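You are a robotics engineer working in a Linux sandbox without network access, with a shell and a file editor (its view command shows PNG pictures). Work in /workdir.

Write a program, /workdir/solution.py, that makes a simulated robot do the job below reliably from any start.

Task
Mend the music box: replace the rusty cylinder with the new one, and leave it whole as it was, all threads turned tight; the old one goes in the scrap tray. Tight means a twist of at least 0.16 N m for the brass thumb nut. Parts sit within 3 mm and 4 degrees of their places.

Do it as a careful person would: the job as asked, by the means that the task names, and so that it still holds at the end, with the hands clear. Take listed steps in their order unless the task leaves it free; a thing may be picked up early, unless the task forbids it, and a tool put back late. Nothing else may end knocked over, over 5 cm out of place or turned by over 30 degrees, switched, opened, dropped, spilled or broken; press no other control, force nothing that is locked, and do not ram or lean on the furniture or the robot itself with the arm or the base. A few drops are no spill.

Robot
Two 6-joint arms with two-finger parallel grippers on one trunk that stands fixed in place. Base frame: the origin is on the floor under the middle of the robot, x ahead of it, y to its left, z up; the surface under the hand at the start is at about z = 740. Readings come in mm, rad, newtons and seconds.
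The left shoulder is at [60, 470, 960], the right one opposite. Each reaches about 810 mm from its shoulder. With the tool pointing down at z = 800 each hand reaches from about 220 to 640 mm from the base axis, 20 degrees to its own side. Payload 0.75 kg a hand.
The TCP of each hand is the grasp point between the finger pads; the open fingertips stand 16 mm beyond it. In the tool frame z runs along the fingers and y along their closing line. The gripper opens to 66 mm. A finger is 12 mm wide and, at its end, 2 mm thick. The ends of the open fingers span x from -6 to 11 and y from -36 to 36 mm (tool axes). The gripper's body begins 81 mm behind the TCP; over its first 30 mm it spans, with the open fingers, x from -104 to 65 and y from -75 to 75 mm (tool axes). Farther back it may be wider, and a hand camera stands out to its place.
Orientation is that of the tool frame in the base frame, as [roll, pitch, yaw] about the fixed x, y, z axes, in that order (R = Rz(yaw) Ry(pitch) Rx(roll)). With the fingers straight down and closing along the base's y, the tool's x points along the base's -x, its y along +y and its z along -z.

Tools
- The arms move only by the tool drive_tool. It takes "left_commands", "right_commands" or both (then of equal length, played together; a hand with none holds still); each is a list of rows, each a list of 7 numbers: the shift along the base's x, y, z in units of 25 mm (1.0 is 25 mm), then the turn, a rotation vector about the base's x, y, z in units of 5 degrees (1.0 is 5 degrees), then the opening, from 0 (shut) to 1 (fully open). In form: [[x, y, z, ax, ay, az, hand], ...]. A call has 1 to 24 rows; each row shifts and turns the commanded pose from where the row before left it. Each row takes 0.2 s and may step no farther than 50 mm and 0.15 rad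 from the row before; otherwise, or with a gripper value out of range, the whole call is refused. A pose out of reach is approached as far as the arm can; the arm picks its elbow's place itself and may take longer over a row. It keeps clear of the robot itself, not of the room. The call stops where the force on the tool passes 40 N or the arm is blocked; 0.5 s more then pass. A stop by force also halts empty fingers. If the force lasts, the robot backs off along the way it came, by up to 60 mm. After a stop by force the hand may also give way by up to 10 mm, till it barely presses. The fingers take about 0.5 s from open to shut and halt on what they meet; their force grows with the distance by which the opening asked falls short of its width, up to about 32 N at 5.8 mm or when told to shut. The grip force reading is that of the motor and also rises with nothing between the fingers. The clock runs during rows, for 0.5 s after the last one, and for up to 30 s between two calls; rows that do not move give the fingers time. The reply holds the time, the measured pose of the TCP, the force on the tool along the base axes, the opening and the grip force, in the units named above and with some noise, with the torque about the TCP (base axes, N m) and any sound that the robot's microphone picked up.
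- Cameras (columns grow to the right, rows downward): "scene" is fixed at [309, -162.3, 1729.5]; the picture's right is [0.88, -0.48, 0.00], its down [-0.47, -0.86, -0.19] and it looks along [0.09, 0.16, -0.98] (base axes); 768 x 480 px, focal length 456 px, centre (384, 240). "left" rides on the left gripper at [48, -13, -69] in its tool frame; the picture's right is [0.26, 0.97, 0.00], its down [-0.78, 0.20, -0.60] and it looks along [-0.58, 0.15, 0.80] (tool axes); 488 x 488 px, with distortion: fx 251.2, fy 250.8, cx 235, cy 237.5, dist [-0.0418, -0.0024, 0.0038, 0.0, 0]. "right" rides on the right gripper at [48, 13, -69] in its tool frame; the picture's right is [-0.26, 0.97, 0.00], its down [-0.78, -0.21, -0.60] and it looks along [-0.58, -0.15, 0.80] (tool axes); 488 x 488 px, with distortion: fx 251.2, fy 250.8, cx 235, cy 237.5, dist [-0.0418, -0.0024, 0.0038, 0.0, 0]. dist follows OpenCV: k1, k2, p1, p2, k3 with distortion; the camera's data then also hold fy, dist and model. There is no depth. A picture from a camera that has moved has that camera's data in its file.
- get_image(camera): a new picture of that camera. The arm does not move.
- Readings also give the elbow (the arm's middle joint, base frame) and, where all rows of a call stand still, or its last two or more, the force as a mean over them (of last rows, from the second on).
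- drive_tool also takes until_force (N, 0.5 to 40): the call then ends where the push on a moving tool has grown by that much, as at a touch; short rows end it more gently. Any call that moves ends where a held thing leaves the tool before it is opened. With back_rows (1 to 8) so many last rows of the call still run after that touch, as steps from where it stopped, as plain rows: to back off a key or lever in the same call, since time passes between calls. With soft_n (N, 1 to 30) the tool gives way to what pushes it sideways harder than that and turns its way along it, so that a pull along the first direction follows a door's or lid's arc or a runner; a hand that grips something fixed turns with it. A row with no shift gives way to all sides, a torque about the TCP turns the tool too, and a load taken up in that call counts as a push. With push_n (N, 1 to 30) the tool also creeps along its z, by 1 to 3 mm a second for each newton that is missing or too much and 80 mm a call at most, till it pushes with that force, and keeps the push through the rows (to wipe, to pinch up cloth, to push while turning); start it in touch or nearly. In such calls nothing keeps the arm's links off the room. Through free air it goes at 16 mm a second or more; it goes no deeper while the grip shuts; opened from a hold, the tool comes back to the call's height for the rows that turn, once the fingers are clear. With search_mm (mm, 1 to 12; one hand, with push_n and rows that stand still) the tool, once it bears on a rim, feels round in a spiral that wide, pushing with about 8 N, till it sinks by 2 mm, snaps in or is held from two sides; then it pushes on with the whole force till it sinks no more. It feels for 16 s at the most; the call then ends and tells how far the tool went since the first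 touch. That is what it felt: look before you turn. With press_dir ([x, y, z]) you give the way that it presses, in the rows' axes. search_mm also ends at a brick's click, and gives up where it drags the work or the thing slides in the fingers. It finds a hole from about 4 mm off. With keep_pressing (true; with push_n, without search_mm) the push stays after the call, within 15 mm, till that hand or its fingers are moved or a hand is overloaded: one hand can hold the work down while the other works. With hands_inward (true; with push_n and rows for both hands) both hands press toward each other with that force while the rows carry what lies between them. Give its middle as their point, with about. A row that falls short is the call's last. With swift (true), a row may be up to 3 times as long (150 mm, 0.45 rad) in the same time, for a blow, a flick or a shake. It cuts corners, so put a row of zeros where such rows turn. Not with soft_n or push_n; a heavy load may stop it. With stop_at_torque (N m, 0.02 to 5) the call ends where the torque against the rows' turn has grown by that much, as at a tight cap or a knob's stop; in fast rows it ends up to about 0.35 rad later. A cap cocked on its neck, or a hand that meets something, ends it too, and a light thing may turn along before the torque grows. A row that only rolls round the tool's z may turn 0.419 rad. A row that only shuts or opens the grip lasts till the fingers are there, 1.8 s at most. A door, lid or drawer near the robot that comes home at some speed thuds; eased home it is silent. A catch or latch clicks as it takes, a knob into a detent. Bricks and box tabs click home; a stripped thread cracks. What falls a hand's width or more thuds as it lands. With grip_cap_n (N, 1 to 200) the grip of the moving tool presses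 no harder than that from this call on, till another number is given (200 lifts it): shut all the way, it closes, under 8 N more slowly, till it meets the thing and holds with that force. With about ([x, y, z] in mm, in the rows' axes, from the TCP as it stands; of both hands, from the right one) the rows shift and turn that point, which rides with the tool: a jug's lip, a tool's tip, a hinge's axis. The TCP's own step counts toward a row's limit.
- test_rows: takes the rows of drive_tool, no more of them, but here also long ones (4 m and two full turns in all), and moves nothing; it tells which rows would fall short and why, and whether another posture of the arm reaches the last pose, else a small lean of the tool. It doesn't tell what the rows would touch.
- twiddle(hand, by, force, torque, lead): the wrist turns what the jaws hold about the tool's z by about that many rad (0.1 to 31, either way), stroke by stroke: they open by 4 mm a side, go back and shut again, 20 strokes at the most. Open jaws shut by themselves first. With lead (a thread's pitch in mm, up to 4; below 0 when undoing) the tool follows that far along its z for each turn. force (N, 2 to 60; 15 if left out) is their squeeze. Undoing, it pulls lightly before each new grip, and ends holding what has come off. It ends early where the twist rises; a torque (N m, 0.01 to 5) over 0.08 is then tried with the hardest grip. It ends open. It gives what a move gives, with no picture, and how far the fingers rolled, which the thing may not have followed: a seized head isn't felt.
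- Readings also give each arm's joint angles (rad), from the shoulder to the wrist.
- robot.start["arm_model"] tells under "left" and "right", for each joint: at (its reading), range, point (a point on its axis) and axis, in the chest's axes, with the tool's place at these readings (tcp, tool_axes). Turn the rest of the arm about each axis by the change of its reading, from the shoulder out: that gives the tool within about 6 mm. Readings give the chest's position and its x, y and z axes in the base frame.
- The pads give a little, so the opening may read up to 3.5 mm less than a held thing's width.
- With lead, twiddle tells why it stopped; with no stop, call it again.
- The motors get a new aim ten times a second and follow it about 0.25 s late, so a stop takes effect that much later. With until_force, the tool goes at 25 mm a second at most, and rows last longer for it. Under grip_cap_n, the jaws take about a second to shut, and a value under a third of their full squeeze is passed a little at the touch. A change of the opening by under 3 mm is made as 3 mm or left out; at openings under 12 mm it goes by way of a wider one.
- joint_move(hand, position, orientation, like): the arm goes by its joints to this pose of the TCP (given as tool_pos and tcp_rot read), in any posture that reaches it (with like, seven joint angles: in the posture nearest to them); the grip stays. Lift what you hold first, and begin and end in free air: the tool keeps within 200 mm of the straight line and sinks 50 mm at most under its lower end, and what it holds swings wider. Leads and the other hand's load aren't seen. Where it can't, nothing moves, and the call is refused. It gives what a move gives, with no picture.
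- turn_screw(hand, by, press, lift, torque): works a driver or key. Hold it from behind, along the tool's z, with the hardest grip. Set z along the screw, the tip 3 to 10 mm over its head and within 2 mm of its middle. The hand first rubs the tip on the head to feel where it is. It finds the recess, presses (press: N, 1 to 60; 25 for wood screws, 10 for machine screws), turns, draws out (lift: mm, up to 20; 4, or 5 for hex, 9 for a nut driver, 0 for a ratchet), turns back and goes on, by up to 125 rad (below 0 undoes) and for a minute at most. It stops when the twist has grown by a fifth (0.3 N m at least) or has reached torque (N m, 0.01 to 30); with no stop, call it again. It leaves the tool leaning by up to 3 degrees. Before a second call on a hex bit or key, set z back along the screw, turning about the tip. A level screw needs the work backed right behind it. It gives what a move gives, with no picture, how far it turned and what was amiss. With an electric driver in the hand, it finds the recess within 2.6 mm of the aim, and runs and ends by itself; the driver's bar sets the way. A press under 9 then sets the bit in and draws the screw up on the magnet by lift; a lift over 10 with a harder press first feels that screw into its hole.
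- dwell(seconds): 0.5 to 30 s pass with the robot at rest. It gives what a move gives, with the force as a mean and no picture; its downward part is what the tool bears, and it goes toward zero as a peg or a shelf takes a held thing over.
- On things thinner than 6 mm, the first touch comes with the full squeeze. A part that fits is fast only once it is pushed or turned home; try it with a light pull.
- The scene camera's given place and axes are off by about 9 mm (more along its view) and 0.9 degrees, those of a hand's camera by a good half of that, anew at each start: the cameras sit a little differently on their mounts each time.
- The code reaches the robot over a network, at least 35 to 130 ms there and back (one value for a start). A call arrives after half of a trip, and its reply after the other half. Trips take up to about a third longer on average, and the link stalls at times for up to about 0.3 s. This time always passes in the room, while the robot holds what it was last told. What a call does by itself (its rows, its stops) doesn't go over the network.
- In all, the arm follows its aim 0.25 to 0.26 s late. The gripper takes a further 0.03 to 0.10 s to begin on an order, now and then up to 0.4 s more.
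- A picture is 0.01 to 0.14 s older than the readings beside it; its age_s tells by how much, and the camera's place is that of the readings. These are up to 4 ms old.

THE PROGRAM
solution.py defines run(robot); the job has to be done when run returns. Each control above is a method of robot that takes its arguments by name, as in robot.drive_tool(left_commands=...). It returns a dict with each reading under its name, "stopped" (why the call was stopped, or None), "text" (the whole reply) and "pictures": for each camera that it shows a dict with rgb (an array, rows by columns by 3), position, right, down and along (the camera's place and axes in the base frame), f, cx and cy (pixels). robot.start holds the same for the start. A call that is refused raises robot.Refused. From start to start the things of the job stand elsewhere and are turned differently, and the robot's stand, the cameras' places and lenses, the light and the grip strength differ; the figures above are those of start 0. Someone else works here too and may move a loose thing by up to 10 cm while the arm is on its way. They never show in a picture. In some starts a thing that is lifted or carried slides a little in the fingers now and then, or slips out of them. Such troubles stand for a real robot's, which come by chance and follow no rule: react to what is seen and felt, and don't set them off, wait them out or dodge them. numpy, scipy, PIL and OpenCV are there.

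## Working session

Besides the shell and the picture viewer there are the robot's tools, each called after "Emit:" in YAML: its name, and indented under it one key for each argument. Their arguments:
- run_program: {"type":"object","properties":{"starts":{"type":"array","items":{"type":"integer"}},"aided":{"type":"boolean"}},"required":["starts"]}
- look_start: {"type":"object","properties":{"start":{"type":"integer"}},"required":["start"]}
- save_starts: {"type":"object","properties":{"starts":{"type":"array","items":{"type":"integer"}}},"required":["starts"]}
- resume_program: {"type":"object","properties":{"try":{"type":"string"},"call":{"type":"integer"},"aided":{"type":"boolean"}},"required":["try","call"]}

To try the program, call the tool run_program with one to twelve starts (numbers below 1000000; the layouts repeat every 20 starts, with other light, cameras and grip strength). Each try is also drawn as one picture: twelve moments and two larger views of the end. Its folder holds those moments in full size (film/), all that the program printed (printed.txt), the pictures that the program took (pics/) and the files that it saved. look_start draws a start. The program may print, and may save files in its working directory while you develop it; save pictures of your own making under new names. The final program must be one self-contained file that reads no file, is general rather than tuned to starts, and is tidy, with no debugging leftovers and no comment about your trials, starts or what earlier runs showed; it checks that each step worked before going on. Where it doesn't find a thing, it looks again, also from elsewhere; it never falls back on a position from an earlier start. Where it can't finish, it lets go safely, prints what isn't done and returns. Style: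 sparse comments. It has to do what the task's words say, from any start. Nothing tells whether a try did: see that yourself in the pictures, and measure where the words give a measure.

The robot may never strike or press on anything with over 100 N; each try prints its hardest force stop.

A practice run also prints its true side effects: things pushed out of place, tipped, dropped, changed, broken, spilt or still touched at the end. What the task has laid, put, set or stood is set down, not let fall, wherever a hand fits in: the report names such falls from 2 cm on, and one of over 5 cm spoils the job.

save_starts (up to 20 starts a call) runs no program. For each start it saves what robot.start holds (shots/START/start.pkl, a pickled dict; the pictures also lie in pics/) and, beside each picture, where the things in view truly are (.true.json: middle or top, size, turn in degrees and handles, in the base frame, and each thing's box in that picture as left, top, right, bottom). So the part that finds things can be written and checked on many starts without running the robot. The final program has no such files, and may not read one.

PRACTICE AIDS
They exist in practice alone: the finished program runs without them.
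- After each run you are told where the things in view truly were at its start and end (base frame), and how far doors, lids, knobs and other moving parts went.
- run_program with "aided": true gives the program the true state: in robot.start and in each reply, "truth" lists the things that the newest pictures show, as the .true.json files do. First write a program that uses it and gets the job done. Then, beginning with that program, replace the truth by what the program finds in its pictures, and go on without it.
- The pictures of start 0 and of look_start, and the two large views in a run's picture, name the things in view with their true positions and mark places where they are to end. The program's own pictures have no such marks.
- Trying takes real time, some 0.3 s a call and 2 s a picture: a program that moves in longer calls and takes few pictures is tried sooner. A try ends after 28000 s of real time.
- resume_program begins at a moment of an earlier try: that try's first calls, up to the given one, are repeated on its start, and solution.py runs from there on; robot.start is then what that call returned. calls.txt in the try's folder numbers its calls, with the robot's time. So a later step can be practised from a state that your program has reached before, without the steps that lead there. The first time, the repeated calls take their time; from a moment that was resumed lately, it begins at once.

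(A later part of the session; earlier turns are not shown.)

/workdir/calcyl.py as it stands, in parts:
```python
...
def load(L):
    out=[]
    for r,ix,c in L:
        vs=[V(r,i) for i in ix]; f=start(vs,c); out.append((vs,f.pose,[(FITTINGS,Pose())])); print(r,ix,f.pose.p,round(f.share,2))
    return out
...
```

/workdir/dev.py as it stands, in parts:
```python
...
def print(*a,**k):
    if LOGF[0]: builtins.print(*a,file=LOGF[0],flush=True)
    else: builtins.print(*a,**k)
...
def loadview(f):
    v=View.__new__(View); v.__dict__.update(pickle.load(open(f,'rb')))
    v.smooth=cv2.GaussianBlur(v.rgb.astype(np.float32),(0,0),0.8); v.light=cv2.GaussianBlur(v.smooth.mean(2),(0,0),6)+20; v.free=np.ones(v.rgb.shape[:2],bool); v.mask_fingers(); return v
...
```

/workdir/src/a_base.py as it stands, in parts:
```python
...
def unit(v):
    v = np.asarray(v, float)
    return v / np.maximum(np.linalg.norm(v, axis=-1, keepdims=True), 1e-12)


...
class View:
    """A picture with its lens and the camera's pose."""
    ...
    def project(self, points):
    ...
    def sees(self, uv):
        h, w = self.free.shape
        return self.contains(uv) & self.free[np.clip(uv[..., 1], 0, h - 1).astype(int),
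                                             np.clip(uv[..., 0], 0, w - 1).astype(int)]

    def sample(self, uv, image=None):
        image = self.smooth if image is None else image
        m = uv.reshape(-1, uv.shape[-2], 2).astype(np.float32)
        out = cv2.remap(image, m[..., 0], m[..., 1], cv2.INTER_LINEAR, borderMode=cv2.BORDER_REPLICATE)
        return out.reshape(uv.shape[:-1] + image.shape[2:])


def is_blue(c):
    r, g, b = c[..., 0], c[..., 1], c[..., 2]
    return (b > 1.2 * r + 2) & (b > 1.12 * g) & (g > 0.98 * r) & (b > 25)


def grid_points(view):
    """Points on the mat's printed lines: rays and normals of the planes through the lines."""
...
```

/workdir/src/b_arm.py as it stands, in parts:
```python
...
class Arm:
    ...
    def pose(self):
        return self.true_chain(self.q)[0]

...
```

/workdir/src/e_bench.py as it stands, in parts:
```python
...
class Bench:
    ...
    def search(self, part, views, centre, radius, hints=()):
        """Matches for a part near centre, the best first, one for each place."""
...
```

View /workdir/v/o1.png

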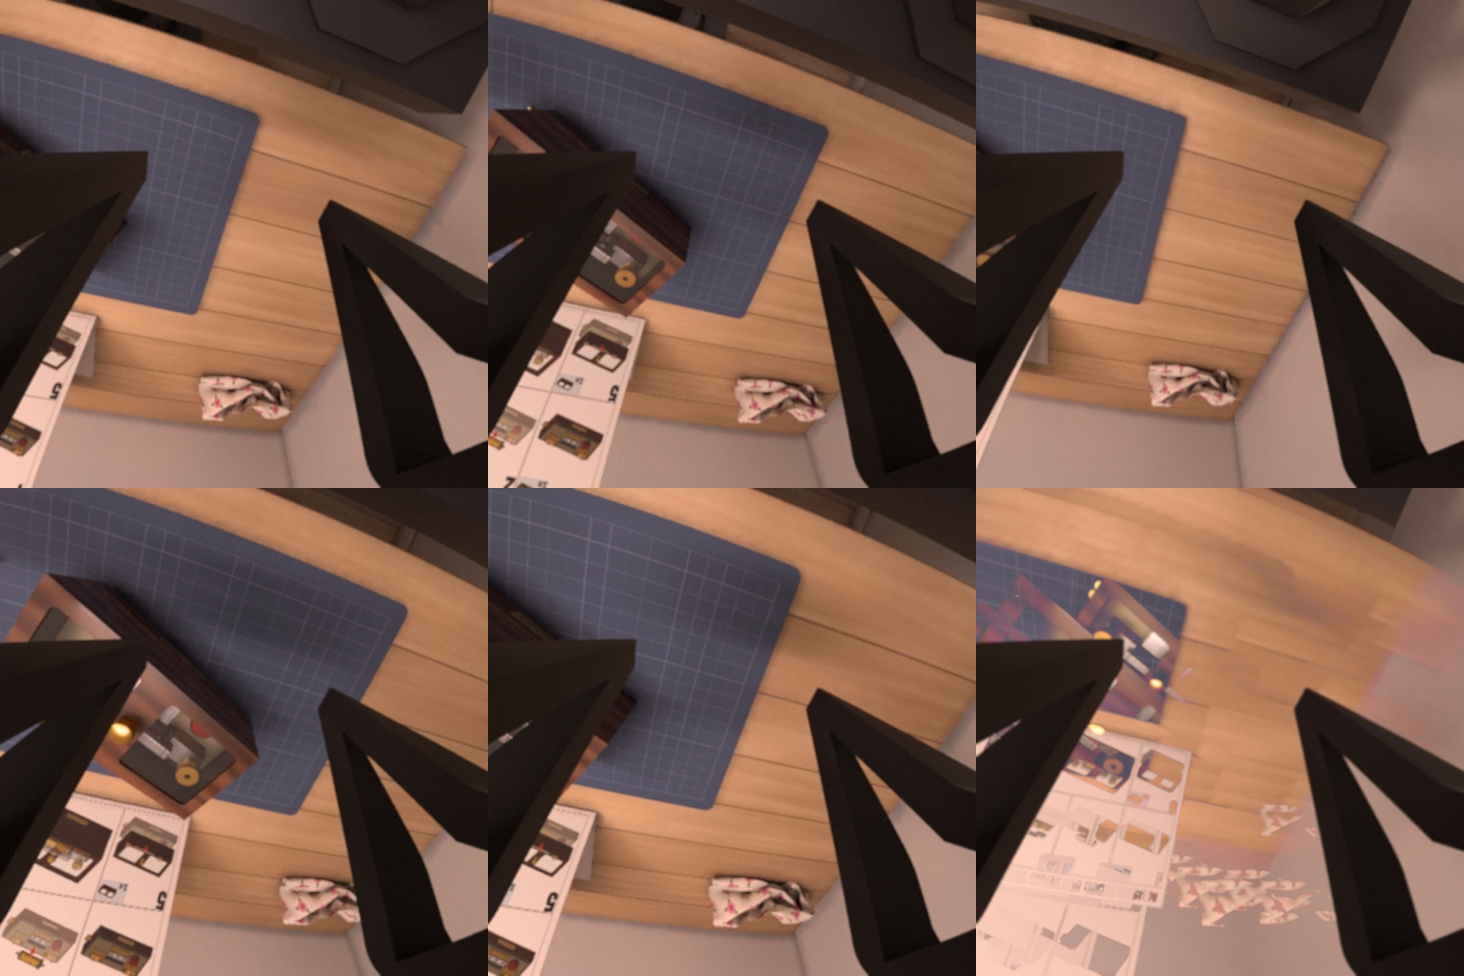

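```bash
cd /workdir; cat src/c_sight.py src/d_parts.py; ls shots
```

```text
class Shape:
    """A part in its own axes: convex solids that hide things, and the edges it is known by."""

    def __init__(self):
        self.solids, self.points, self.tangents, self.flanks = [], [], [], []
        self.skin = np.zeros((0, 3))

    def solid(self, corners):
        hull = ConvexHull(corners)
        self.solids.append(np.unique(hull.equations.round(6), axis=0))
        pairs = {tuple(sorted(pair)) for face in hull.simplices for pair in itertools.combinations(face, 2)}
        skin = np.vstack([self.skin] + [np.linspace(a, b, int(np.linalg.norm(b - a) / 5) + 2)
                                        for a, b in hull.points[np.array(sorted(pairs))]])
        self.skin = skin[np.unique(np.round(skin / 2.5), axis=0, return_index=True)[1]]
        return self

    def box(self, xs, ys, zs):
        return self.solid(list(itertools.product(xs, ys, zs)))

    def line(self, a, b, gap=2.0):
        a, b = np.array(a, float), np.array(b, float)
        n = max(int(np.linalg.norm(b - a) / gap), 2)
        self.points += list(a + (b - a) * ((np.arange(n) + 0.5) / n)[:, None])
        self.tangents += [unit(b - a)] * n
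        return self

    def frame(self, xs, ys, z, cut=0.5, gap=2.0):
        for x in xs:
            self.line((x, ys[0] + cut, z), (x, ys[1] - cut, z), gap)
        for y in ys:
            self.line((xs[0] + cut, y, z), (xs[1] - cut, y, z), gap)
        return self

    def block(self, xs, ys, zs, gap=2.0, foot=False):
        self.box(xs, ys, zs).frame(xs, ys, zs[1], gap=gap)
        for x, y in itertools.product(xs, ys):
            self.line((x, y, zs[0] + 0.5), (x, y, zs[1] - 0.5), gap)
        return self.frame(xs, ys, zs[0], gap=gap) if foot else self

    def ring(self, centre, radius, axis=2, gap=1.5):
        out = spokes(axis, max(int(2 * np.pi * radius / gap), 12))
        self.points += list(centre + radius * out)
        self.tangents += list(np.cross(np.eye(3)[axis], out))
        return self

    def drum(self, a, b, radius, ends=(0, 1), gap=1.5):
        a, b = np.array(a, float), np.array(b, float)
        axis = np.abs(b - a).argmax()
        self.solid(np.vstack([a + radius * spokes(axis, 16), b + radius * spokes(axis, 16)]))
        self.flanks.append((a, b, radius, gap))
        for end in ends:
            self.ring((a, b)[end], radius, axis, gap)
        return self

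    def edges(self, eye):
        """Edge points and their directions, as seen from eye."""
        flanks = Shape()
        for a, b, radius, gap in self.flanks:
            axis = unit(b - a)
            out = eye - a - axis * ((eye - a) @ axis)
            k = radius / max(np.linalg.norm(out), 1e-6)
            for side in (1, -1) if k < 0.9 else ():
                d = radius * (k * unit(out) + side * np.sqrt(1 - k * k) * np.cross(axis, unit(out)))
                flanks.line(a + d, b + d, gap)
        return np.array(self.points + flanks.points), np.array(self.tangents + flanks.tangents)

    def hides(self, points, eye, margin=-0.25):
        hidden = np.zeros(len(points), bool)
        for faces in self.solids:
            start = points @ faces[:, :3].T + faces[:, 3] - margin
            rate = (eye - points) @ faces[:, :3].T
            t = -start / np.where(np.abs(rate) < 1e-9, 1e-9, rate)
            hidden |= np.where(rate <= -1e-9, t, 0).max(1) < np.minimum(np.where(rate > -1e-9, t, 1).min(1), 1)
        return hidden

    def distance(self, points):
        """At most the distance from each point to the shape; below zero inside it."""
        starts = np.cumsum([0] + [len(faces) for faces in self.solids[:-1]])
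        faces = np.vstack(self.solids)
        return np.maximum.reduceat(points @ faces[:, :3].T + faces[:, 3], starts, axis=1).min(1)


def clearance(movers, things, enough=40.0):
    """The least gap between two lists of (shape, pose), up to enough."""
    least = enough
    for pair in itertools.product(movers, things):
        for (a, at), (b, where) in (pair, pair[::-1]):
            points = (where.inv() * at)(a.skin)
            points = points[np.all((points > b.skin.min(0) - enough) & (points < b.skin.max(0) + enough), axis=1)]
            if len(points):
                least = min(least, b.distance(points).min())
    return least


def headroom(movers):
    """How far the lowest point of a list of (shape, pose) is above what lies under it, board or table."""
    points = np.vstack([pose(shape.skin) for shape, pose in movers])
    return (points[:, 2] - np.where(off_mat(points) > 5, TABLE_Z, MAT_Z)).min()


def spokes(axis, n):
    a = 2 * np.pi * np.arange(n) / n
    return np.roll(np.c_[np.zeros(n), np.cos(a), np.sin(a)], axis, 1)


@functools.lru_cache(None)
def hand_shape(opening, whole=True):
    shape = Shape()
    for corners in finger_corners(opening):
        shape.solid(corners)
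    if whole:
        shape.box((-104, 65), (-75, 75), (-81, -180)).box((25, 75), (-38, 38), (-52, -81))
    return shape


class Sighting:
    """The visible edges of a part in one view, with the picture's contrast across each."""

    def __init__(self, view, shape, pose, others, reach):
        eye = view.pose.p
        points, tangents = shape.edges(pose.inv()(eye))
        world = pose(points)
        uv = view.project(world)
        keep = view.contains(uv, 4) & (unit(world - eye) @ view.pose.R[:, 2] > 0.45)
        keep[keep] = ~shape.hides(points[keep], pose.inv()(eye))
        fingers = (hand_shape(round(view.opening), False), view.tool, 0.3)
        for other, where, margin in [(s, p, -0.25) for s, p in others] + [fingers]:
            keep[keep] = ~other.hides(where.inv()(world[keep]), where.inv()(eye), margin)
        self.view, self.points, self.uv = view, points[keep], uv[keep]
        along = view.project(pose(self.points + 0.1 * tangents[keep])) - self.uv
        self.normals = unit(along[:, ::-1] * [-1, 1])
        self.steps = np.arange(-reach, reach + 0.01, 0.5)
        self.contrast = np.zeros((len(self.points), len(self.steps)))
        if len(self.points):
            across = self.uv[:, None] + np.arange(-reach - 1.5, reach + 1.51, 0.5)[:, None] * self.normals[:, None]
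            profile = sum(view.sample(across + k * unit(along)[:, None]) for k in (-1.5, 0, 1.5)) / 3
            step = (profile[:, 6:] + profile[:, 5:-1] + profile[:, 4:-2]
                    - profile[:, :-6] - profile[:, 1:-5] - profile[:, 2:-4]) / 3
            across = across[:, 3:-3]
            self.contrast = np.linalg.norm(step, axis=2) / view.sample(across, view.light) * view.contains(across, 1)

    def offsets(self, pose):
        return ((self.view.project(pose(self.points)) - self.uv) * self.normals).sum(1)

    def slopes(self, pose):
        at = self.offsets(pose)
        return np.stack([(self.offsets(pose.moved(d * 1e-3)) - at) * 1e3 for d in np.eye(6)], 1)

    def peaks(self):
        c = self.contrast
        left, mid, right = c[:, :-2], c[:, 1:-1], c[:, 2:]
        is_peak = (mid > left) & (mid >= right) & (mid > 0.06)
        where = self.steps[1:-1] + 0.25 * (left - right) / np.minimum(left - 2 * mid + right, -1e-6)
        return where, is_peak * mid / (mid + 0.15)


class Fit:
    """A part's pose as matched to its edges in some views, with how well it matches."""

    def __init__(self, views, shape, guess, spread, others=(), frame=None):
        """spread: how far the guess may be off along and about the axes of frame (by default its own)."""
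        frame, spread = frame or guess, np.array(spread, float)
        basis = np.kron(np.eye(2), frame.R)
        basis[:3, 3:] = np.cross(frame.R.T, guess.p - frame.p).T
        basis = (basis * spread)[:, spread > 0]
        self.pose, self.share, self.count = guess, 0.0, 0
        x = self.search(views, shape, others, basis)
        for widths in ((2.0, 1.5, 1.2), (1.0, 0.8, 0.8)):
            self.pose = guess.moved(basis @ x)
            seen = [Sighting(view, shape, self.pose, others, 4) for view in views]
            where, strength = [np.vstack(a) for a in zip(*[s.peaks() for s in seen])]
            J, x0 = np.vstack([s.slopes(self.pose) for s in seen]) @ basis, x.copy()
            for width in np.repeat(widths, 3):
                e = where - (J @ (x - x0))[:, None]
                w = strength * np.exp(-0.5 * (e / width) ** 2)
                w /= w.sum(1, keepdims=True) + 0.25
                info = J.T @ (J * w.sum(1)[:, None]) + np.eye(len(x))
                x = x + np.linalg.solve(info, J.T @ (w * e).sum(1) - x)
        self.pose = guess.moved(basis @ x)
        hits = (strength * np.exp(-0.5 * (e / 0.8) ** 2)).max(1, initial=0)
        self.count, self.share = len(e), hits.sum() / max(len(e), 10)
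        self.guess, self.basis, self.spread, self.x, self.info = guess, basis, spread, x, info

    def temper(self, drift):
        """Weighs the match against a guess that is good to drift, unless the part has plainly moved."""
        prior = np.diag((np.array(drift)[self.spread > 0] / self.spread[self.spread > 0]) ** 2)
        surprise = np.linalg.solve(prior + 25 * np.linalg.inv(self.info), self.x)
        if self.x @ surprise < 12:
            self.pose = self.guess.moved(self.basis @ prior @ surprise)
        return self

    def search(self, views, shape, others, basis):
        """Tries poses all over the spread, closing in on the best."""
        seen = [Sighting(view, shape, self.pose, others, 1) for view in views]
        J = np.vstack([s.slopes(self.pose) for s in seen]) @ basis
        n = basis.shape[1]
        if len(J) < 10:
            return np.zeros(n)
        reach = int(np.clip(1.5 * np.linalg.norm(J, axis=1).max(), 4, 60))
        contrast = np.vstack([Sighting(view, shape, self.pose, others, reach).contrast for view in views])
        every = max(len(J) // 250, 1)
        contrast, J = (contrast / (contrast + 0.2))[::every].astype(np.float32), J[::every]
        rng, rows = np.random.default_rng(0), np.arange(len(J))
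        xs = np.vstack([np.zeros(n), rng.uniform(-1.2, 1.2, (1500, n))])
        for size in (0.25, 0.12, 0.06, 0.03, 0):
            blurred = cv2.GaussianBlur(contrast, (0, 0), max(size * reach / 2, 1.0), sigmaY=0.01)
            index = np.clip(np.round(2 * (xs @ J.T + reach)).astype(int), 0, 4 * reach)
            score = blurred[rows, index].mean(1) - 0.01 * (xs ** 2).sum(1)
            best = xs[np.argsort(-score)[:20]]
            xs = np.vstack([best, (best + size * rng.normal(size=(30, 20, n)) * 0.7).reshape(-1, n)])
        return best[0]


def edge_map(views, xs, ys, z, others):
    """Seen from above at one level: how strong an edge is for each of eight directions."""
    X, Y = np.meshgrid(xs, ys, indexing='ij')
    points = np.dstack([X, Y, np.full_like(X, z)])
    total, weight = np.zeros((8,) + X.shape, np.float32), np.zeros(X.shape, np.float32)
    for view in views:
        uv = view.project(points)
        rays = unit(points - view.pose.p)
        seen = view.sees(uv) & (rays @ view.pose.R[:, 2] > 0.45) & (rays[..., 2] < -0.4)
        for other, where in others:
            if where(other.skin)[:, 2].max() > z:
                seen[seen] = ~other.hides(where.inv()(points[seen]), where.inv()(view.pose.p), 1.0)
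        image, light = view.sample(uv), view.sample(uv, view.light)
        bare = cv2.erode(is_blue(image).astype(np.uint8), np.ones((3, 3), np.uint8)) > 0
        gx, gy = cv2.Sobel(image, -1, 0, 1) / 4, cv2.Sobel(image, -1, 1, 0) / 4
        r = np.array([np.linalg.norm(gx * np.cos(a) + gy * np.sin(a), axis=2) for a in np.arange(8) * np.pi / 8])
        r = np.maximum(r - 1.5 * np.roll(r, 4, 0), 0) / light * ~bare
        total += np.array([cv2.dilate(m, np.ones((2, 2), np.uint8)) for m in r / (r + 0.12)]) * seen
        weight += seen
    return np.array([cv2.GaussianBlur(m, (0, 0), 0.8) for m in (total + 0.001) / (weight + 0.01)])


def scan(views, shape, rests, low, high, symmetry, others, cell=2):
    """Likely poses between two corners on the mat, the best first, of a part that lies like one of rests."""
    pad = int(max(np.linalg.norm(rest(shape.skin)[:, :2], axis=1).max() for rest in rests) / cell) + 2
    xs, ys = [np.arange(a - pad * cell, b + pad * cell, 2.0) for a, b in zip(low, high)]
    n, found = cell // 2, []
    nx, ny = len(xs[::n]) - 2 * pad, len(ys[::n]) - 2 * pad

    @functools.cache
    def edges_at(z):
        maps = [cv2.dilate(m, np.ones((n, n)), anchor=(0, 0)) for m in edge_map(views, xs, ys, z, others)]
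        return (255 * np.array(maps)[:, ::n, ::n]).astype(np.uint16)

    for rest in rests:
        eye, up = rest.inv()(rest.p + 1e4 * UP), rest.R.T @ UP
        points, tangents = shape.edges(eye)
        keep = (np.abs(tangents @ up) < 0.6) & ~shape.hides(points, eye) & (shape.distance(points + 3 * up) > 0.3)
        every = max(keep.sum() // 90, 1)
        points, tangents = rest(points[keep][::every]), tangents[keep][::every] @ rest.R.T
        maps = [edges_at(z) for z in 1.5 * cell * np.round(points[:, 2] / cell / 1.5)]
        period = symmetry if abs(up[2]) > 0.99 else 2 * np.pi
        yaws = np.linspace(0, period, max(int(period * pad / 2.5), 1), endpoint=False)
        scores = np.zeros((len(yaws), nx, ny), np.uint16)
        for score, yaw in zip(scores, yaws):
            index = pad + np.round(points @ rot(yaw * UP).T / cell).astype(int)
            bins = np.round((np.arctan2(tangents[:, 1], tangents[:, 0]) + yaw) * 8 / np.pi + 4).astype(int) % 8
            for (i, j, _), level, direction in zip(index, maps, bins):
                score += level[direction, i:i + nx, j:j + ny]
        for _ in range(6 if symmetry else 3):
            k, i, j = np.unravel_index(scores.argmax(), scores.shape)
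            pose = flat(xs[n * (i + pad)], ys[n * (j + pad)], 0, yaws[k]) * rest
            found.append((scores[k, i, j] / len(points), pose))
            near = np.abs(wrap(yaws - yaws[k], period or 1)) < max(0.3, 8 / pad)
            scores[near, max(i - 5, 0):i + 6, max(j - 5, 0):j + 6] = 0
    return [pose for _, pose in sorted(found, key=lambda item: -item[0])]
def case_shape():
    s = Shape().block((-118.5, 118.5), (-59.6, 59.6), (0, 37.5), 5).block((-112, 112), (-51.8, 51.8), (39, 45.2), 4)
    s.block((-33, 43), (-44, -2), (67.3, 69.3), 3).block((-33, 43), (-44, -24), (45, 67.3), 3)
    s.drum((-66, -28, 45), (-66, -28, 62), 16, gap=2.5).box((118, 143), (-20, 20), (2, 38))
    for k in (-1, 0, 1):
        s.ring(np.array([5.1 + 27 * k, -34, 69.8]), 3.4)
    for k in (-1, 1):
        s.block(sorted((47 * k, 93.7 * k)), (0.3, 23.7), (45, 72), 3, foot=True)
        s.drum((82 * k, 12, 72), (82 * k, 12, 84), 3, (), 1.0)
    return s


def cover_shape():
    s = Shape().block((-119.1, 119.1), (-59.1, 59.1), (0, 70), 4, foot=True)
    s.solids, s.skin = [], s.skin[:0]
    for k in (-1, 1):
        s.box(sorted((113 * k, 119.1 * k)), (-59.1, 59.1), (0, 70))
        s.box((-119.1, 119.1), sorted((53 * k, 59.1 * k)), (0, 70))
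        s.box(sorted((104 * k, 119.1 * k)), (-59.1, 59.1), (65, 70))
        s.box((-119.1, 119.1), sorted((44 * k, 59.1 * k)), (65, 70))
        s.frame(sorted((16 * k, 104 * k)), (-44, 44), 70, cut=7, gap=3)
    return s.box((-16, 16), (-59.1, 59.1), (65, 70)).drum((0, 0, 84), (0, 0, 91.5), 10, (1,), 1.0)


def bridge_shape():
    s = Shape().block((-53, 53), (-5.7, 5.7), (15.3, 23.5), foot=True)
    for k in (-1, 1):
        s.block(sorted((47.1 * k, 93.9 * k)), (-11.8, 11.8), (0.2, 4.6), foot=True)
        s.block(sorted((47.5 * k, 53 * k)), (-5.7, 5.7), (4.6, 23.5))
        s.ring(np.array([82 * k, 0, 4.8]), 3.5, gap=1.0)
    return s


def nut_shape():
    s = Shape().drum((0, 0, 15.8), (0, 0, 26), 13.0, (0,), 1.0).drum((0, 0, 0), (0, 0, 15.8), 7.35, (0,), 1.0)
    s.solid(np.vstack([12.25 * spokes(2, 16) + 26.9 * UP, 20 * UP]))
    return s.ring(26.9 * UP, 12.25, gap=1.0).ring(26.9 * UP, 3.1, gap=0.6)


def cylinder_shape():
    s = Shape().drum((-33.2, 0, 0), (43.2, 0, 0), 12.9).drum((-45, 0, 0), (-39.8, 0, 0), 15.7)
    return s.drum((-58.5, 0, 0), (58.5, 0, 0), 3)


def tray_shape():
    s = Shape().box((-90, 90), (-50, 50), (0, 4)).frame((-94.5, 94.5), (-53.9, 53.9), 25, cut=14, gap=4)
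    for out in spokes(2, 24):
        s.points.append(np.sign(out) * (80.5, 39.9, 0) + 14 * out + 25 * UP)
        s.tangents.append(np.cross(UP, out))
    for k in (-1, 1):
        s.box(sorted((92 * k, 94 * k)), (-54, 54), (0, 25)).box((-94, 94), sorted((52 * k, 54 * k)), (0, 25))
    return s


def fittings_shape():
    """The cradles and pegs that are fixed on the board."""
    s = Shape()
    for x, y in itertools.product((-80, -20), (-177, -283)):
        s.box((x - 11.5, x + 11.5), (y - 5, y + 5), (MAT_Z, MAT_Z + 25))
    for y in (-45, 45):
        s.box((-94, -86), (y - 4, y + 4), (MAT_Z, MAT_Z + 9))
    return s


def tipped(shape, roll=0.0, pitch=0.0):
    """The pose in which a shape, turned like this, touches level ground about the origin."""
    R = rot([0, pitch, 0]) @ rot([roll, 0, 0])
    skin = shape.skin @ R.T
    return Pose((*-(skin.min(0) + skin.max(0))[:2] / 2, -skin[:, 2].min()), R)


def leaning(shape, rolls, pitches, highest):
    """Poses in which a fallen shape might lie on or against other things."""
    poses = [tipped(shape, *turn).raised(z) for *turn, z in itertools.product(rolls, pitches, range(0, 101, 20))]
    return [pose for pose in poses if pose(shape.skin)[:, 2].max() < highest]


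CASE, COVER, BRIDGE, NUT, CYLINDER = case_shape(), cover_shape(), bridge_shape(), nut_shape(), cylinder_shape()
TRAY, FITTINGS = tray_shape(), fittings_shape()
TRUNK = Shape().box((60, 185), (-640, 640), (740, 812))
BACKDROP = Shape().solid([(x, y, z) for x, z in ((190, 740), (325, 1040), (345, 740)) for y in (-270, 270)])
COVER_SEAT, BRIDGE_SEAT = Pose((0, 0, 39)), Pose((0, 12, 72))
CYLINDER_SEAT = Pose((0, 12, 68.3), rot([-0.56, 0, 0]))
NUT_SEATS = [Pose((-82, 12, 77)), Pose((82, 12, 77))]
CASE_LEVELS, TRAY_FLOOR = (45.2, 71.0), 5.0
CRADLES = np.array([(-80, -230, MAT_Z + 21), (-20, -230, MAT_Z + 21)])
LYING = Pose((0, 0, 14.0), rot([0, 0.023, 0]))
NUT_RESTS = [tipped(NUT, pitch=angle) for angle in (0, 1.231, np.pi / 2, np.pi)]
BRIDGE_RESTS = [Pose(), tipped(BRIDGE, 1.883), tipped(BRIDGE, np.pi)]
LEANING = {BRIDGE: leaning(BRIDGE, (0, 1.883, -1.883, np.pi), (0, 0.2, 0.4, 0.6), 110),
           CYLINDER: leaning(CYLINDER, [0], (0, 0.25, -0.25, 0.5, -0.5), 115),
           COVER: leaning(COVER, 0.2 * np.arange(-4, 5), (0, 0.17, 0.34, 0.5), 195)}
0
1
10
11
12
13
14
15
16
17
18
19
2
3
4
5
6
7
8
9
```

```bash
cd /workdir; cat > t43.py <<'E'
import sys; from dev import *
import json,re
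from PIL import Image
def loadpic(f):
    d=json.load(open(f[:-4]+'.json')); d['rgb']=np.array(Image.open(f).convert('RGB')); return d
def starts():
    S={}
    for d in sorted(glob.glob('runs/*_start*'))+sorted(glob.glob('shots/*')):
        n=int(re.search(r'(\d+)$',d)[1])
        if os.path.exists(d+'/pics/000_left.png') and n not in S: S[n]=d
    return S
def board_colour(rgb):
    c=cv2.GaussianBlur(rgb.astype(np.float32),(0,0),2)[::3,::3].reshape(-1,3)+1
    c=c[c.max(1)>35]
    k=np.log(c[:,2]/c[:,0])
    top=k>np.percentile(k,96)-0.12
    return np.median(c[top],0),top.sum()
if __name__=='__main__':
    R=[]
    for n,d in starts().items():
        for h in ('left','right'):
            p=loadpic(f'{d}/pics/000_{h}.png'); m,cnt=board_colour(p['rgb'])
            R.append((n,h=='left',m[0]/m[1],m[2]/m[1],m[1],cnt))
    R=np.array(R); np.set_printoptions(precision=3)
    print(len(R)); print(np.percentile(R[:,2:],[0,2,10,50,90,98,100],axis=0))
    i=np.argsort(R[:,3]/R[:,2]); print(R[i[:6]]); print(R[i[-4:]])
E
python3 t43.py
```

```text
192
[[    0.748     1.172    53.233  3028.   ]
 [    0.811     1.211    59.272  3789.48 ]
 [    0.833     1.238    64.237  5193.2  ]
 [    0.877     1.296    73.898  6876.   ]
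 [    0.913     1.359    85.412  8710.7  ]
 [    0.93      1.394    91.807 10297.62 ]
 [    1.064     1.419   147.761 10809.   ]]
[[ 427.       1.       1.064    1.172   71.69  5493.   ]
 [ 405.       1.       0.954    1.23    78.384 5146.   ]
 [ 205.       0.       0.928    1.205   76.198 5896.   ]
 [ 245.       1.       0.931    1.222   70.551 6440.   ]
 [ 411.       1.       0.919    1.212   71.338 4829.   ]
 [ 225.       0.       0.932    1.232   66.14  5490.   ]]
[[ 259.       1.       0.822    1.407   75.845 5438.   ]
 [ 302.       1.       0.793    1.393   86.064 9618.   ]
 [ 223.       0.       0.785    1.38    68.45  6646.   ]
 [ 415.       0.       0.748    1.419   71.12  9144.   ]]
```

Emit:
save_starts:
  starts: [1000,1001,1002,1003,1004,1005,1006,1007,1008,1009,1010,1011,1012,1013,1014,1015,1016,1017,1018,1019]

```text
shots/1000: start.pkl, pics/000_scene.true.json, pics/000_right.true.json, pics/000_left.true.json
shots/1001: start.pkl, pics/000_scene.true.json, pics/000_right.true.json, pics/000_left.true.json
shots/1002: start.pkl, pics/000_scene.true.json, pics/000_right.true.json, pics/000_left.true.json
shots/1003: start.pkl, pics/000_scene.true.json, pics/000_right.true.json, pics/000_left.true.json
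shots/1004: start.pkl, pics/000_scene.true.json, pics/000_right.true.json, pics/000_left.true.json
shots/1005: start.pkl, pics/000_scene.true.json, pics/000_right.true.json, pics/000_left.true.json
shots/1006: start.pkl, pics/000_scene.true.json, pics/000_right.true.json, pics/000_left.true.json
shots/1007: start.pkl, pics/000_scene.true.json, pics/000_right.true.json, pics/000_left.true.json
shots/1008: start.pkl, pics/000_scene.true.json, pics/000_right.true.json, pics/000_left.true.json
shots/1009: start.pkl, pics/000_scene.true.json, pics/000_right.true.json, pics/000_left.true.json
shots/1010: start.pkl, pics/000_scene.true.json, pics/000_right.true.json, pics/000_left.true.json
shots/1011: start.pkl, pics/000_scene.true.json, pics/000_right.true.json, pics/000_left.true.json
shots/1012: start.pkl, pics/000_scene.true.json, pics/000_right.true.json, pics/000_left.true.json
shots/1013: start.pkl, pics/000_scene.true.json, pics/000_right.true.json, pics/000_left.true.json
shots/1014: start.pkl, pics/000_scene.true.json, pics/000_right.true.json, pics/000_left.true.json
shots/1015: start.pkl, pics/000_scene.true.json, pics/000_right.true.json, pics/000_left.true.json
shots/1016: start.pkl, pics/000_scene.true.json, pics/000_right.true.json, pics/000_left.true.json
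shots/1017: start.pkl, pics/000_scene.true.json, pics/000_right.true.json, pics/000_left.true.json
shots/1018: start.pkl, pics/000_scene.true.json, pics/000_right.true.json, pics/000_left.true.json
shots/1019: start.pkl, pics/000_scene.true.json, pics/000_right.true.json, pics/000_left.true.json
```

Emit:
save_starts:
  starts: [1020,1021,1022,1023,1024,1025,1026,1027,1028,1029,1030,1031,1032,1033,1034,1035,1036,1037,1038,1039]

```text
shots/1020: start.pkl, pics/000_scene.true.json, pics/000_right.true.json, pics/000_left.true.json
shots/1021: start.pkl, pics/000_scene.true.json, pics/000_right.true.json, pics/000_left.true.json
shots/1022: start.pkl, pics/000_scene.true.json, pics/000_right.true.json, pics/000_left.true.json
shots/1023: start.pkl, pics/000_scene.true.json, pics/000_right.true.json, pics/000_left.true.json
shots/1024: start.pkl, pics/000_scene.true.json, pics/000_right.true.json, pics/000_left.true.json
shots/1025: start.pkl, pics/000_scene.true.json, pics/000_right.true.json, pics/000_left.true.json
shots/1026: start.pkl, pics/000_scene.true.json, pics/000_right.true.json, pics/000_left.true.json
shots/1027: start.pkl, pics/000_scene.true.json, pics/000_right.true.json, pics/000_left.true.json
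shots/1028: start.pkl, pics/000_scene.true.json, pics/000_right.true.json, pics/000_left.true.json
shots/1029: start.pkl, pics/000_scene.true.json, pics/000_right.true.json, pics/000_left.true.json
shots/1030: start.pkl, pics/000_scene.true.json, pics/000_right.true.json, pics/000_left.true.json
shots/1031: start.pkl, pics/000_scene.true.json, pics/000_right.true.json, pics/000_left.true.json
shots/1032: start.pkl, pics/000_scene.true.json, pics/000_right.true.json, pics/000_left.true.json
shots/1033: start.pkl, pics/000_scene.true.json, pics/000_right.true.json, pics/000_left.true.json
shots/1034: start.pkl, pics/000_scene.true.json, pics/000_right.true.json, pics/000_left.true.json
shots/1035: start.pkl, pics/000_scene.true.json, pics/000_right.true.json, pics/000_left.true.json
shots/1036: start.pkl, pics/000_scene.true.json, pics/000_right.true.json, pics/000_left.true.json
shots/1037: start.pkl, pics/000_scene.true.json, pics/000_right.true.json, pics/000_left.true.json
shots/1038: start.pkl, pics/000_scene.true.json, pics/000_right.true.json, pics/000_left.true.json
shots/1039: start.pkl, pics/000_scene.true.json, pics/000_right.true.json, pics/000_left.true.json
```

Emit:
save_starts:
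  starts: [1040,1041,1042,1043,1044,1045,1046,1047,1048,1049,1050,1051,1052,1053,1054,1055,1056,1057,1058,1059]

```text
shots/1040: start.pkl, pics/000_scene.true.json, pics/000_right.true.json, pics/000_left.true.json
shots/1041: start.pkl, pics/000_scene.true.json, pics/000_right.true.json, pics/000_left.true.json
shots/1042: start.pkl, pics/000_scene.true.json, pics/000_right.true.json, pics/000_left.true.json
shots/1043: start.pkl, pics/000_scene.true.json, pics/000_right.true.json, pics/000_left.true.json
shots/1044: start.pkl, pics/000_scene.true.json, pics/000_right.true.json, pics/000_left.true.json
shots/1045: start.pkl, pics/000_scene.true.json, pics/000_right.true.json, pics/000_left.true.json
shots/1046: start.pkl, pics/000_scene.true.json, pics/000_right.true.json, pics/000_left.true.json
shots/1047: start.pkl, pics/000_scene.true.json, pics/000_right.true.json, pics/000_left.true.json
shots/1048: start.pkl, pics/000_scene.true.json, pics/000_right.true.json, pics/000_left.true.json
shots/1049: start.pkl, pics/000_scene.true.json, pics/000_right.true.json, pics/000_left.true.json
shots/1050: start.pkl, pics/000_scene.true.json, pics/000_right.true.json, pics/000_left.true.json
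shots/1051: start.pkl, pics/000_scene.true.json, pics/000_right.true.json, pics/000_left.true.json
shots/1052: start.pkl, pics/000_scene.true.json, pics/000_right.true.json, pics/000_left.true.json
shots/1053: start.pkl, pics/000_scene.true.json, pics/000_right.true.json, pics/000_left.true.json
shots/1054: start.pkl, pics/000_scene.true.json, pics/000_right.true.json, pics/000_left.true.json
shots/1055: start.pkl, pics/000_scene.true.json, pics/000_right.true.json, pics/000_left.true.json
shots/1056: start.pkl, pics/000_scene.true.json, pics/000_right.true.json, pics/000_left.true.json
shots/1057: start.pkl, pics/000_scene.true.json, pics/000_right.true.json, pics/000_left.true.json
shots/1058: start.pkl, pics/000_scene.true.json, pics/000_right.true.json, pics/000_left.true.json
shots/1059: start.pkl, pics/000_scene.true.json, pics/000_right.true.json, pics/000_left.true.json
```

Emit:
save_starts:
  starts: [1060,1061,1062,1063,1064,1065,1066,1067,1068,1069,1070,1071,1072,1073,1074,1075,1076,1077,1078,1079]

```text
shots/1060: start.pkl, pics/000_scene.true.json, pics/000_right.true.json, pics/000_left.true.json
shots/1061: start.pkl, pics/000_scene.true.json, pics/000_right.true.json, pics/000_left.true.json
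shots/1062: start.pkl, pics/000_scene.true.json, pics/000_right.true.json, pics/000_left.true.json
shots/1063: start.pkl, pics/000_scene.true.json, pics/000_right.true.json, pics/000_left.true.json
shots/1064: start.pkl, pics/000_scene.true.json, pics/000_right.true.json, pics/000_left.true.json
shots/1065: start.pkl, pics/000_scene.true.json, pics/000_right.true.json, pics/000_left.true.json
shots/1066: start.pkl, pics/000_scene.true.json, pics/000_right.true.json, pics/000_left.true.json
shots/1067: start.pkl, pics/000_scene.true.json, pics/000_right.true.json, pics/000_left.true.json
shots/1068: start.pkl, pics/000_scene.true.json, pics/000_right.true.json, pics/000_left.true.json
shots/1069: start.pkl, pics/000_scene.true.json, pics/000_right.true.json, pics/000_left.true.json
shots/1070: start.pkl, pics/000_scene.true.json, pics/000_right.true.json, pics/000_left.true.json
shots/1071: start.pkl, pics/000_scene.true.json, pics/000_right.true.json, pics/000_left.true.json
shots/1072: start.pkl, pics/000_scene.true.json, pics/000_right.true.json, pics/000_left.true.json
shots/1073: start.pkl, pics/000_scene.true.json, pics/000_right.true.json, pics/000_left.true.json
shots/1074: start.pkl, pics/000_scene.true.json, pics/000_right.true.json, pics/000_left.true.json
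shots/1075: start.pkl, pics/000_scene.true.json, pics/000_right.true.json, pics/000_left.true.json
shots/1076: start.pkl, pics/000_scene.true.json, pics/000_right.true.json, pics/000_left.true.json
shots/1077: start.pkl, pics/000_scene.true.json, pics/000_right.true.json, pics/000_left.true.json
shots/1078: start.pkl, pics/000_scene.true.json, pics/000_right.true.json, pics/000_left.true.json
shots/1079: start.pkl, pics/000_scene.true.json, pics/000_right.true.json, pics/000_left.true.json
```

Emit:
save_starts:
  starts: [1080,1081,1082,1083,1084,1085,1086,1087,1088,1089,1090,1091,1092,1093,1094,1095,1096,1097,1098,1099]

```text
shots/1080: start.pkl, pics/000_scene.true.json, pics/000_right.true.json, pics/000_left.true.json
shots/1081: start.pkl, pics/000_scene.true.json, pics/000_right.true.json, pics/000_left.true.json
shots/1082: start.pkl, pics/000_scene.true.json, pics/000_right.true.json, pics/000_left.true.json
shots/1083: start.pkl, pics/000_scene.true.json, pics/000_right.true.json, pics/000_left.true.json
shots/1084: start.pkl, pics/000_scene.true.json, pics/000_right.true.json, pics/000_left.true.json
shots/1085: start.pkl, pics/000_scene.true.json, pics/000_right.true.json, pics/000_left.true.json
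shots/1086: start.pkl, pics/000_scene.true.json, pics/000_right.true.json, pics/000_left.true.json
shots/1087: start.pkl, pics/000_scene.true.json, pics/000_right.true.json, pics/000_left.true.json
shots/1088: start.pkl, pics/000_scene.true.json, pics/000_right.true.json, pics/000_left.true.json
shots/1089: start.pkl, pics/000_scene.true.json, pics/000_right.true.json, pics/000_left.true.json
shots/1090: start.pkl, pics/000_scene.true.json, pics/000_right.true.json, pics/000_left.true.json
shots/1091: start.pkl, pics/000_scene.true.json, pics/000_right.true.json, pics/000_left.true.json
shots/1092: start.pkl, pics/000_scene.true.json, pics/000_right.true.json, pics/000_left.true.json
shots/1093: start.pkl, pics/000_scene.true.json, pics/000_right.true.json, pics/000_left.true.json
shots/1094: start.pkl, pics/000_scene.true.json, pics/000_right.true.json, pics/000_left.true.json
shots/1095: start.pkl, pics/000_scene.true.json, pics/000_right.true.json, pics/000_left.true.json
shots/1096: start.pkl, pics/000_scene.true.json, pics/000_right.true.json, pics/000_left.true.json
shots/1097: start.pkl, pics/000_scene.true.json, pics/000_right.true.json, pics/000_left.true.json
shots/1098: start.pkl, pics/000_scene.true.json, pics/000_right.true.json, pics/000_left.true.json
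shots/1099: start.pkl, pics/000_scene.true.json, pics/000_right.true.json, pics/000_left.true.json
```

Emit:
save_starts:
  starts: [1100,1101,1102,1103,1104,1105,1106,1107,1108,1109,1110,1111,1112,1113,1114,1115,1116,1117,1118,1119]

```text
shots/1100: start.pkl, pics/000_scene.true.json, pics/000_right.true.json, pics/000_left.true.json
shots/1101: start.pkl, pics/000_scene.true.json, pics/000_right.true.json, pics/000_left.true.json
shots/1102: start.pkl, pics/000_scene.true.json, pics/000_right.true.json, pics/000_left.true.json
shots/1103: start.pkl, pics/000_scene.true.json, pics/000_right.true.json, pics/000_left.true.json
shots/1104: start.pkl, pics/000_scene.true.json, pics/000_right.true.json, pics/000_left.true.json
shots/1105: start.pkl, pics/000_scene.true.json, pics/000_right.true.json, pics/000_left.true.json
shots/1106: start.pkl, pics/000_scene.true.json, pics/000_right.true.json, pics/000_left.true.json
shots/1107: start.pkl, pics/000_scene.true.json, pics/000_right.true.json, pics/000_left.true.json
shots/1108: start.pkl, pics/000_scene.true.json, pics/000_right.true.json, pics/000_left.true.json
shots/1109: start.pkl, pics/000_scene.true.json, pics/000_right.true.json, pics/000_left.true.json
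shots/1110: start.pkl, pics/000_scene.true.json, pics/000_right.true.json, pics/000_left.true.json
shots/1111: start.pkl, pics/000_scene.true.json, pics/000_right.true.json, pics/000_left.true.json
shots/1112: start.pkl, pics/000_scene.true.json, pics/000_right.true.json, pics/000_left.true.json
shots/1113: start.pkl, pics/000_scene.true.json, pics/000_right.true.json, pics/000_left.true.json
shots/1114: start.pkl, pics/000_scene.true.json, pics/000_right.true.json, pics/000_left.true.json
shots/1115: start.pkl, pics/000_scene.true.json, pics/000_right.true.json, pics/000_left.true.json
shots/1116: start.pkl, pics/000_scene.true.json, pics/000_right.true.json, pics/000_left.true.json
shots/1117: start.pkl, pics/000_scene.true.json, pics/000_right.true.json, pics/000_left.true.json
shots/1118: start.pkl, pics/000_scene.true.json, pics/000_right.true.json, pics/000_left.true.json
shots/1119: start.pkl, pics/000_scene.true.json, pics/000_right.true.json, pics/000_left.true.json
```

```bash
cd /workdir; cat > t44.py <<'E'
from t43 import *
R=[];S=starts()
for n,d in S.items():
    for h in ('left','right'):
        p=loadpic(f'{d}/pics/000_{h}.png'); m,cnt=board_colour(p['rgb'])
        g=p['rgb'].astype(np.float32).mean(2)
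        hp=g-cv2.GaussianBlur(g,(0,0),1.0); flat_=cv2.GaussianBlur(np.abs(cv2.Laplacian(cv2.GaussianBlur(g,(0,0),2),-1)),(0,0),3)<0.15
        noise=1.48*np.median(np.abs(hp[flat_&(g>40)]))
        gr=lambda s: np.percentile(np.hypot(cv2.Sobel(cv2.GaussianBlur(g,(0,0),s),-1,1,0),cv2.Sobel(cv2.GaussianBlur(g,(0,0),s),-1,0,1)),99.7)
        v=View(p); 
        R.append((n,h=='left',m[0]/m[1],m[2]/m[1],m[1],noise,gr(0.5)/gr(2.5),len(grid_points(v)[0]),p['f']))
R=np.array(R); np.set_printoptions(precision=2); pickle.dump(R,open('caststats.pkl','wb'))
print(len(R)); print(np.percentile(R[:,2:],[0,2,10,50,90,98,100],axis=0))
for name,key in (('red',-R[:,2]/R[:,3]),('blue',R[:,2]/R[:,3]),('magenta',-R[:,2]*R[:,3]),('green',R[:,2]*R[:,3]),('dark',R[:,4]),('bright',-R[:,4]),('noise',-R[:,5]/R[:,4]),('blur',R[:,6]),('grid',R[:,7])):
    print(name); print(R[np.argsort(key)[:4]])
E
python3 t44.py
```

```text
432
[[   0.75    1.17   52.44    0.42    1.91    0.    251.2 ]
 [   0.81    1.21   59.83    0.44    2.05 1594.5   251.2 ]
 [   0.83    1.24   65.15    0.49    2.23 2081.5   251.2 ]
 [   0.88    1.3    75.08    0.82    2.63 3086.    251.2 ]
 [   0.91    1.36   86.69    1.43    3.08 3997.9   251.2 ]
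 [   0.94    1.4    94.86    1.65    3.28 4686.98  251.2 ]
 [   1.06    1.48  147.76    1.73    3.57 5218.    251.2 ]]
red
[[ 427.      1.      1.06    1.17   71.69    0.69    2.15    0.    251.2 ]
 [1027.      0.      0.97    1.18   75.92    0.94    2.48  127.    251.2 ]
 [1062.      0.      0.98    1.21   72.07    0.9     2.21 2164.    251.2 ]
 [1110.      0.      0.96    1.22   74.35    0.97    2.81 3461.    251.2 ]]
blue
[[1005.      1.      0.75    1.48   76.05    0.48    3.01 4052.    251.2 ]
 [ 415.      0.      0.75    1.42   71.12    1.54    2.85 3748.    251.2 ]
 [1011.      1.      0.78    1.42   61.46    0.51    2.15 3212.    251.2 ]
 [1097.      1.      0.77    1.39   83.2     1.02    2.97 2704.    251.2 ]]
magenta
[[ 427.      1.      1.06    1.17   71.69    0.69    2.15    0.    251.2 ]
 [ 227.      1.      0.89    1.36   89.48    0.92    3.06 2625.    251.2 ]
 [ 404.      1.      0.92    1.31   76.73    0.82    2.08 2716.    251.2 ]
 [1062.      1.      0.89    1.35   80.34    0.67    2.68 4312.    251.2 ]]
green
[[   4.      0.      0.87    1.19   81.56    0.48    2.38 3902.    251.2 ]
 [ 415.      0.      0.75    1.42   71.12    1.54    2.85 3748.    251.2 ]
 [1097.      1.      0.77    1.39   83.2     1.02    2.97 2704.    251.2 ]
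 [1023.      0.      0.85    1.24   88.56    0.45    2.43 2516.    251.2 ]]
dark
[[1021.      0.      0.82    1.45   52.44    1.04    2.33 3076.    251.2 ]
 [ 429.      0.      0.93    1.24   53.23    1.1     2.18 2764.    251.2 ]
 [ 217.      1.      0.89    1.33   56.26    0.46    3.05 3297.    251.2 ]
 [ 420.      1.      0.89    1.33   56.74    1.16    3.25 2404.    251.2 ]]
bright
[[ 220.      1.      0.86    1.35  147.76    0.87    2.28 2374.    251.2 ]
 [1064.      1.      0.86    1.32  101.5     1.63    2.21 2436.    251.2 ]
 [1053.      1.      0.9     1.22  100.41    1.4     2.86 1971.    251.2 ]
 [1003.      1.      0.91    1.26   99.34    1.18    2.8  2740.    251.2 ]]
noise
[[ 206.      0.      0.89    1.32   69.35    1.73    2.35 3232.    251.2 ]
 [ 405.      0.      0.93    1.23   64.46    1.59    2.99 2490.    251.2 ]
 [1004.      0.      0.85    1.33   68.83    1.69    1.99 2729.    251.2 ]
 [1034.      1.      0.89    1.31   58.88    1.44    2.98 2298.    251.2 ]]
blur
[[1099.      1.      0.89    1.23   70.87    0.51    1.91 1638.    251.2 ]
 [ 405.      1.      0.95    1.23   78.38    0.52    1.98 2611.    251.2 ]
 [1006.      0.      0.82    1.39   81.14    0.52    1.99 4075.    251.2 ]
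 [1004.      0.      0.85    1.33   68.83    1.69    1.99 2729.    251.2 ]]
grid
[[ 427.      1.      1.06    1.17   71.69    0.69    2.15    0.    251.2 ]
 [1027.      0.      0.97    1.18   75.92    0.94    2.48  127.    251.2 ]
 [1110.      1.      0.96    1.23   57.36    1.36    2.79 1268.    251.2 ]
 [  19.      1.      0.88    1.29   61.4     0.9     2.43 1270.    251.2 ]]
```

```bash
cd /workdir; cat > t45.py <<'E'
from t43 import *
G=np.array(list(itertools.product(range(-170,171,6),range(-410,431,6),[MAT_Z])))+0.
for run in sys.argv[1:]:
  for d in sorted(glob.glob(f'runs/{run}*')):
    out={'left':[],'right':[]}
    fs=sorted(glob.glob(d+'/views/*.pkl'))
    for f in fs[::4]:
        v=loadview(f); uv=v.project(G); ok=v.sees(uv)&(unit(G-v.pose.p)@v.pose.R[:,2]>0.5)
        c=v.sample(uv)[ok]+1; c=c[(c[:,2]>1.05*c[:,0])&(c[:,2]>25)]
        if len(c)>100: m=np.median(c,0); out[v.hand].append((m[0]/m[1],m[2]/m[1],m[1],is_blue(c).mean()))
    for h in out:
        if not out[h]: continue
        m,_=board_colour(loadpic(f'{d}/pics/000_{h}.png')['rgb']); a=np.array(out[h])
        print(d[5:],h[0],'start %.2f %.2f %3.0f |'%(m[0]/m[1],m[2]/m[1],m[1]),' | '.join(' '.join('%.2f'%x for x in np.percentile(a[:,k],[0,50,100])) for k in range(4)))
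E
python3 t45.py 056 041_start405
```

```text
056_start420 l start 0.89 1.33  57 | 0.89 0.89 0.94 | 1.23 1.31 1.33 | 67.04 78.97 113.64 | 0.85 0.96 1.00
056_start420 r start 0.89 1.28  71 | 0.88 0.88 0.89 | 1.27 1.29 1.29 | 69.31 74.15 115.70 | 0.94 0.97 0.99
056_start421 l start 0.86 1.26  75 | 0.85 0.86 0.90 | 1.20 1.27 1.27 | 73.03 79.85 95.45 | 0.92 0.98 1.00
056_start421 r start 0.87 1.27  73 | 0.86 0.87 0.88 | 1.26 1.27 1.28 | 66.10 72.75 88.26 | 0.95 0.97 0.98
056_start422 l start 0.88 1.34  71 | 0.87 0.88 0.92 | 1.24 1.33 1.34 | 81.90 93.04 110.42 | 0.47 0.96 0.99
056_start422 r start 0.86 1.36  71 | 0.86 0.86 0.87 | 1.34 1.35 1.35 | 77.14 83.57 102.13 | 0.71 0.83 0.98
056_start423 l start 0.87 1.28  68 | 0.87 0.87 0.91 | 1.25 1.27 1.28 | 71.01 79.46 98.97 | 0.89 0.98 1.00
056_start423 r start 0.88 1.25  72 | 0.88 0.88 0.89 | 1.24 1.25 1.25 | 70.77 74.28 83.11 | 0.95 0.97 0.99
056_start424 l start 0.89 1.25  75 | 0.89 0.90 0.91 | 1.22 1.25 1.26 | 70.20 81.21 89.97 | 0.80 0.98 1.00
056_start424 r start 0.86 1.27  75 | 0.86 0.86 0.86 | 1.26 1.26 1.26 | 65.13 76.56 88.60 | 0.95 0.95 0.95
056_start425 l start 0.90 1.24  75 | 0.89 0.90 0.92 | 1.21 1.23 1.24 | 78.95 90.98 128.64 | 0.74 0.96 0.99
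056_start425 r start 0.83 1.32  60 | 0.83 0.83 0.84 | 1.30 1.31 1.33 | 63.13 74.00 86.91 | 0.74 0.78 0.91
056_start426 l start 0.89 1.27  78 | 0.89 0.89 0.90 | 1.24 1.27 1.28 | 60.57 80.98 92.92 | 0.92 0.98 1.00
056_start426 r start 0.90 1.26  70 | 0.90 0.90 0.90 | 1.24 1.26 1.26 | 64.00 74.23 100.07 | 0.89 0.97 0.98
056_start428 l start 0.89 1.27  71 | 0.89 0.90 0.91 | 1.25 1.27 1.27 | 65.39 82.12 99.53 | 0.92 0.98 1.00
056_start428 r start 0.89 1.28  72 | 0.89 0.89 0.90 | 1.26 1.28 1.29 | 69.43 79.71 100.59 | 0.95 0.96 0.97
056_start429 l start 0.89 1.26  84 | 0.89 0.89 0.93 | 1.20 1.26 1.27 | 72.63 83.13 105.20 | 0.72 0.97 0.99
056_start429 r start 0.93 1.24  53 | 0.93 0.93 0.94 | 1.22 1.23 1.23 | 64.37 66.87 82.32 | 0.93 0.95 0.96
056_start430 l start 0.93 1.24  82 | 0.92 0.93 0.93 | 1.20 1.24 1.25 | 75.65 102.53 132.51 | 0.85 0.97 0.99
056_start430 r start 0.88 1.29  84 | 0.87 0.88 0.88 | 1.28 1.30 1.31 | 83.16 92.55 103.17 | 0.88 0.95 0.99
056_start431 l start 0.83 1.29  75 | 0.83 0.84 0.88 | 1.22 1.28 1.29 | 70.84 89.82 114.02 | 0.72 0.90 0.99
056_start431 r start 0.91 1.28  68 | 0.90 0.90 0.91 | 1.28 1.29 1.29 | 69.11 84.13 95.37 | 0.93 0.97 0.99
041_start405 l start 0.95 1.23  78 | 0.95 0.96 0.96 | 1.22 1.23 1.25 | 69.64 83.11 100.56 | 0.86 0.92 1.00
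041_start405 r start 0.93 1.23  64 | 0.92 0.92 0.93 | 1.23 1.24 1.25 | 64.72 70.48 87.67 | 0.94 0.95 0.97
```

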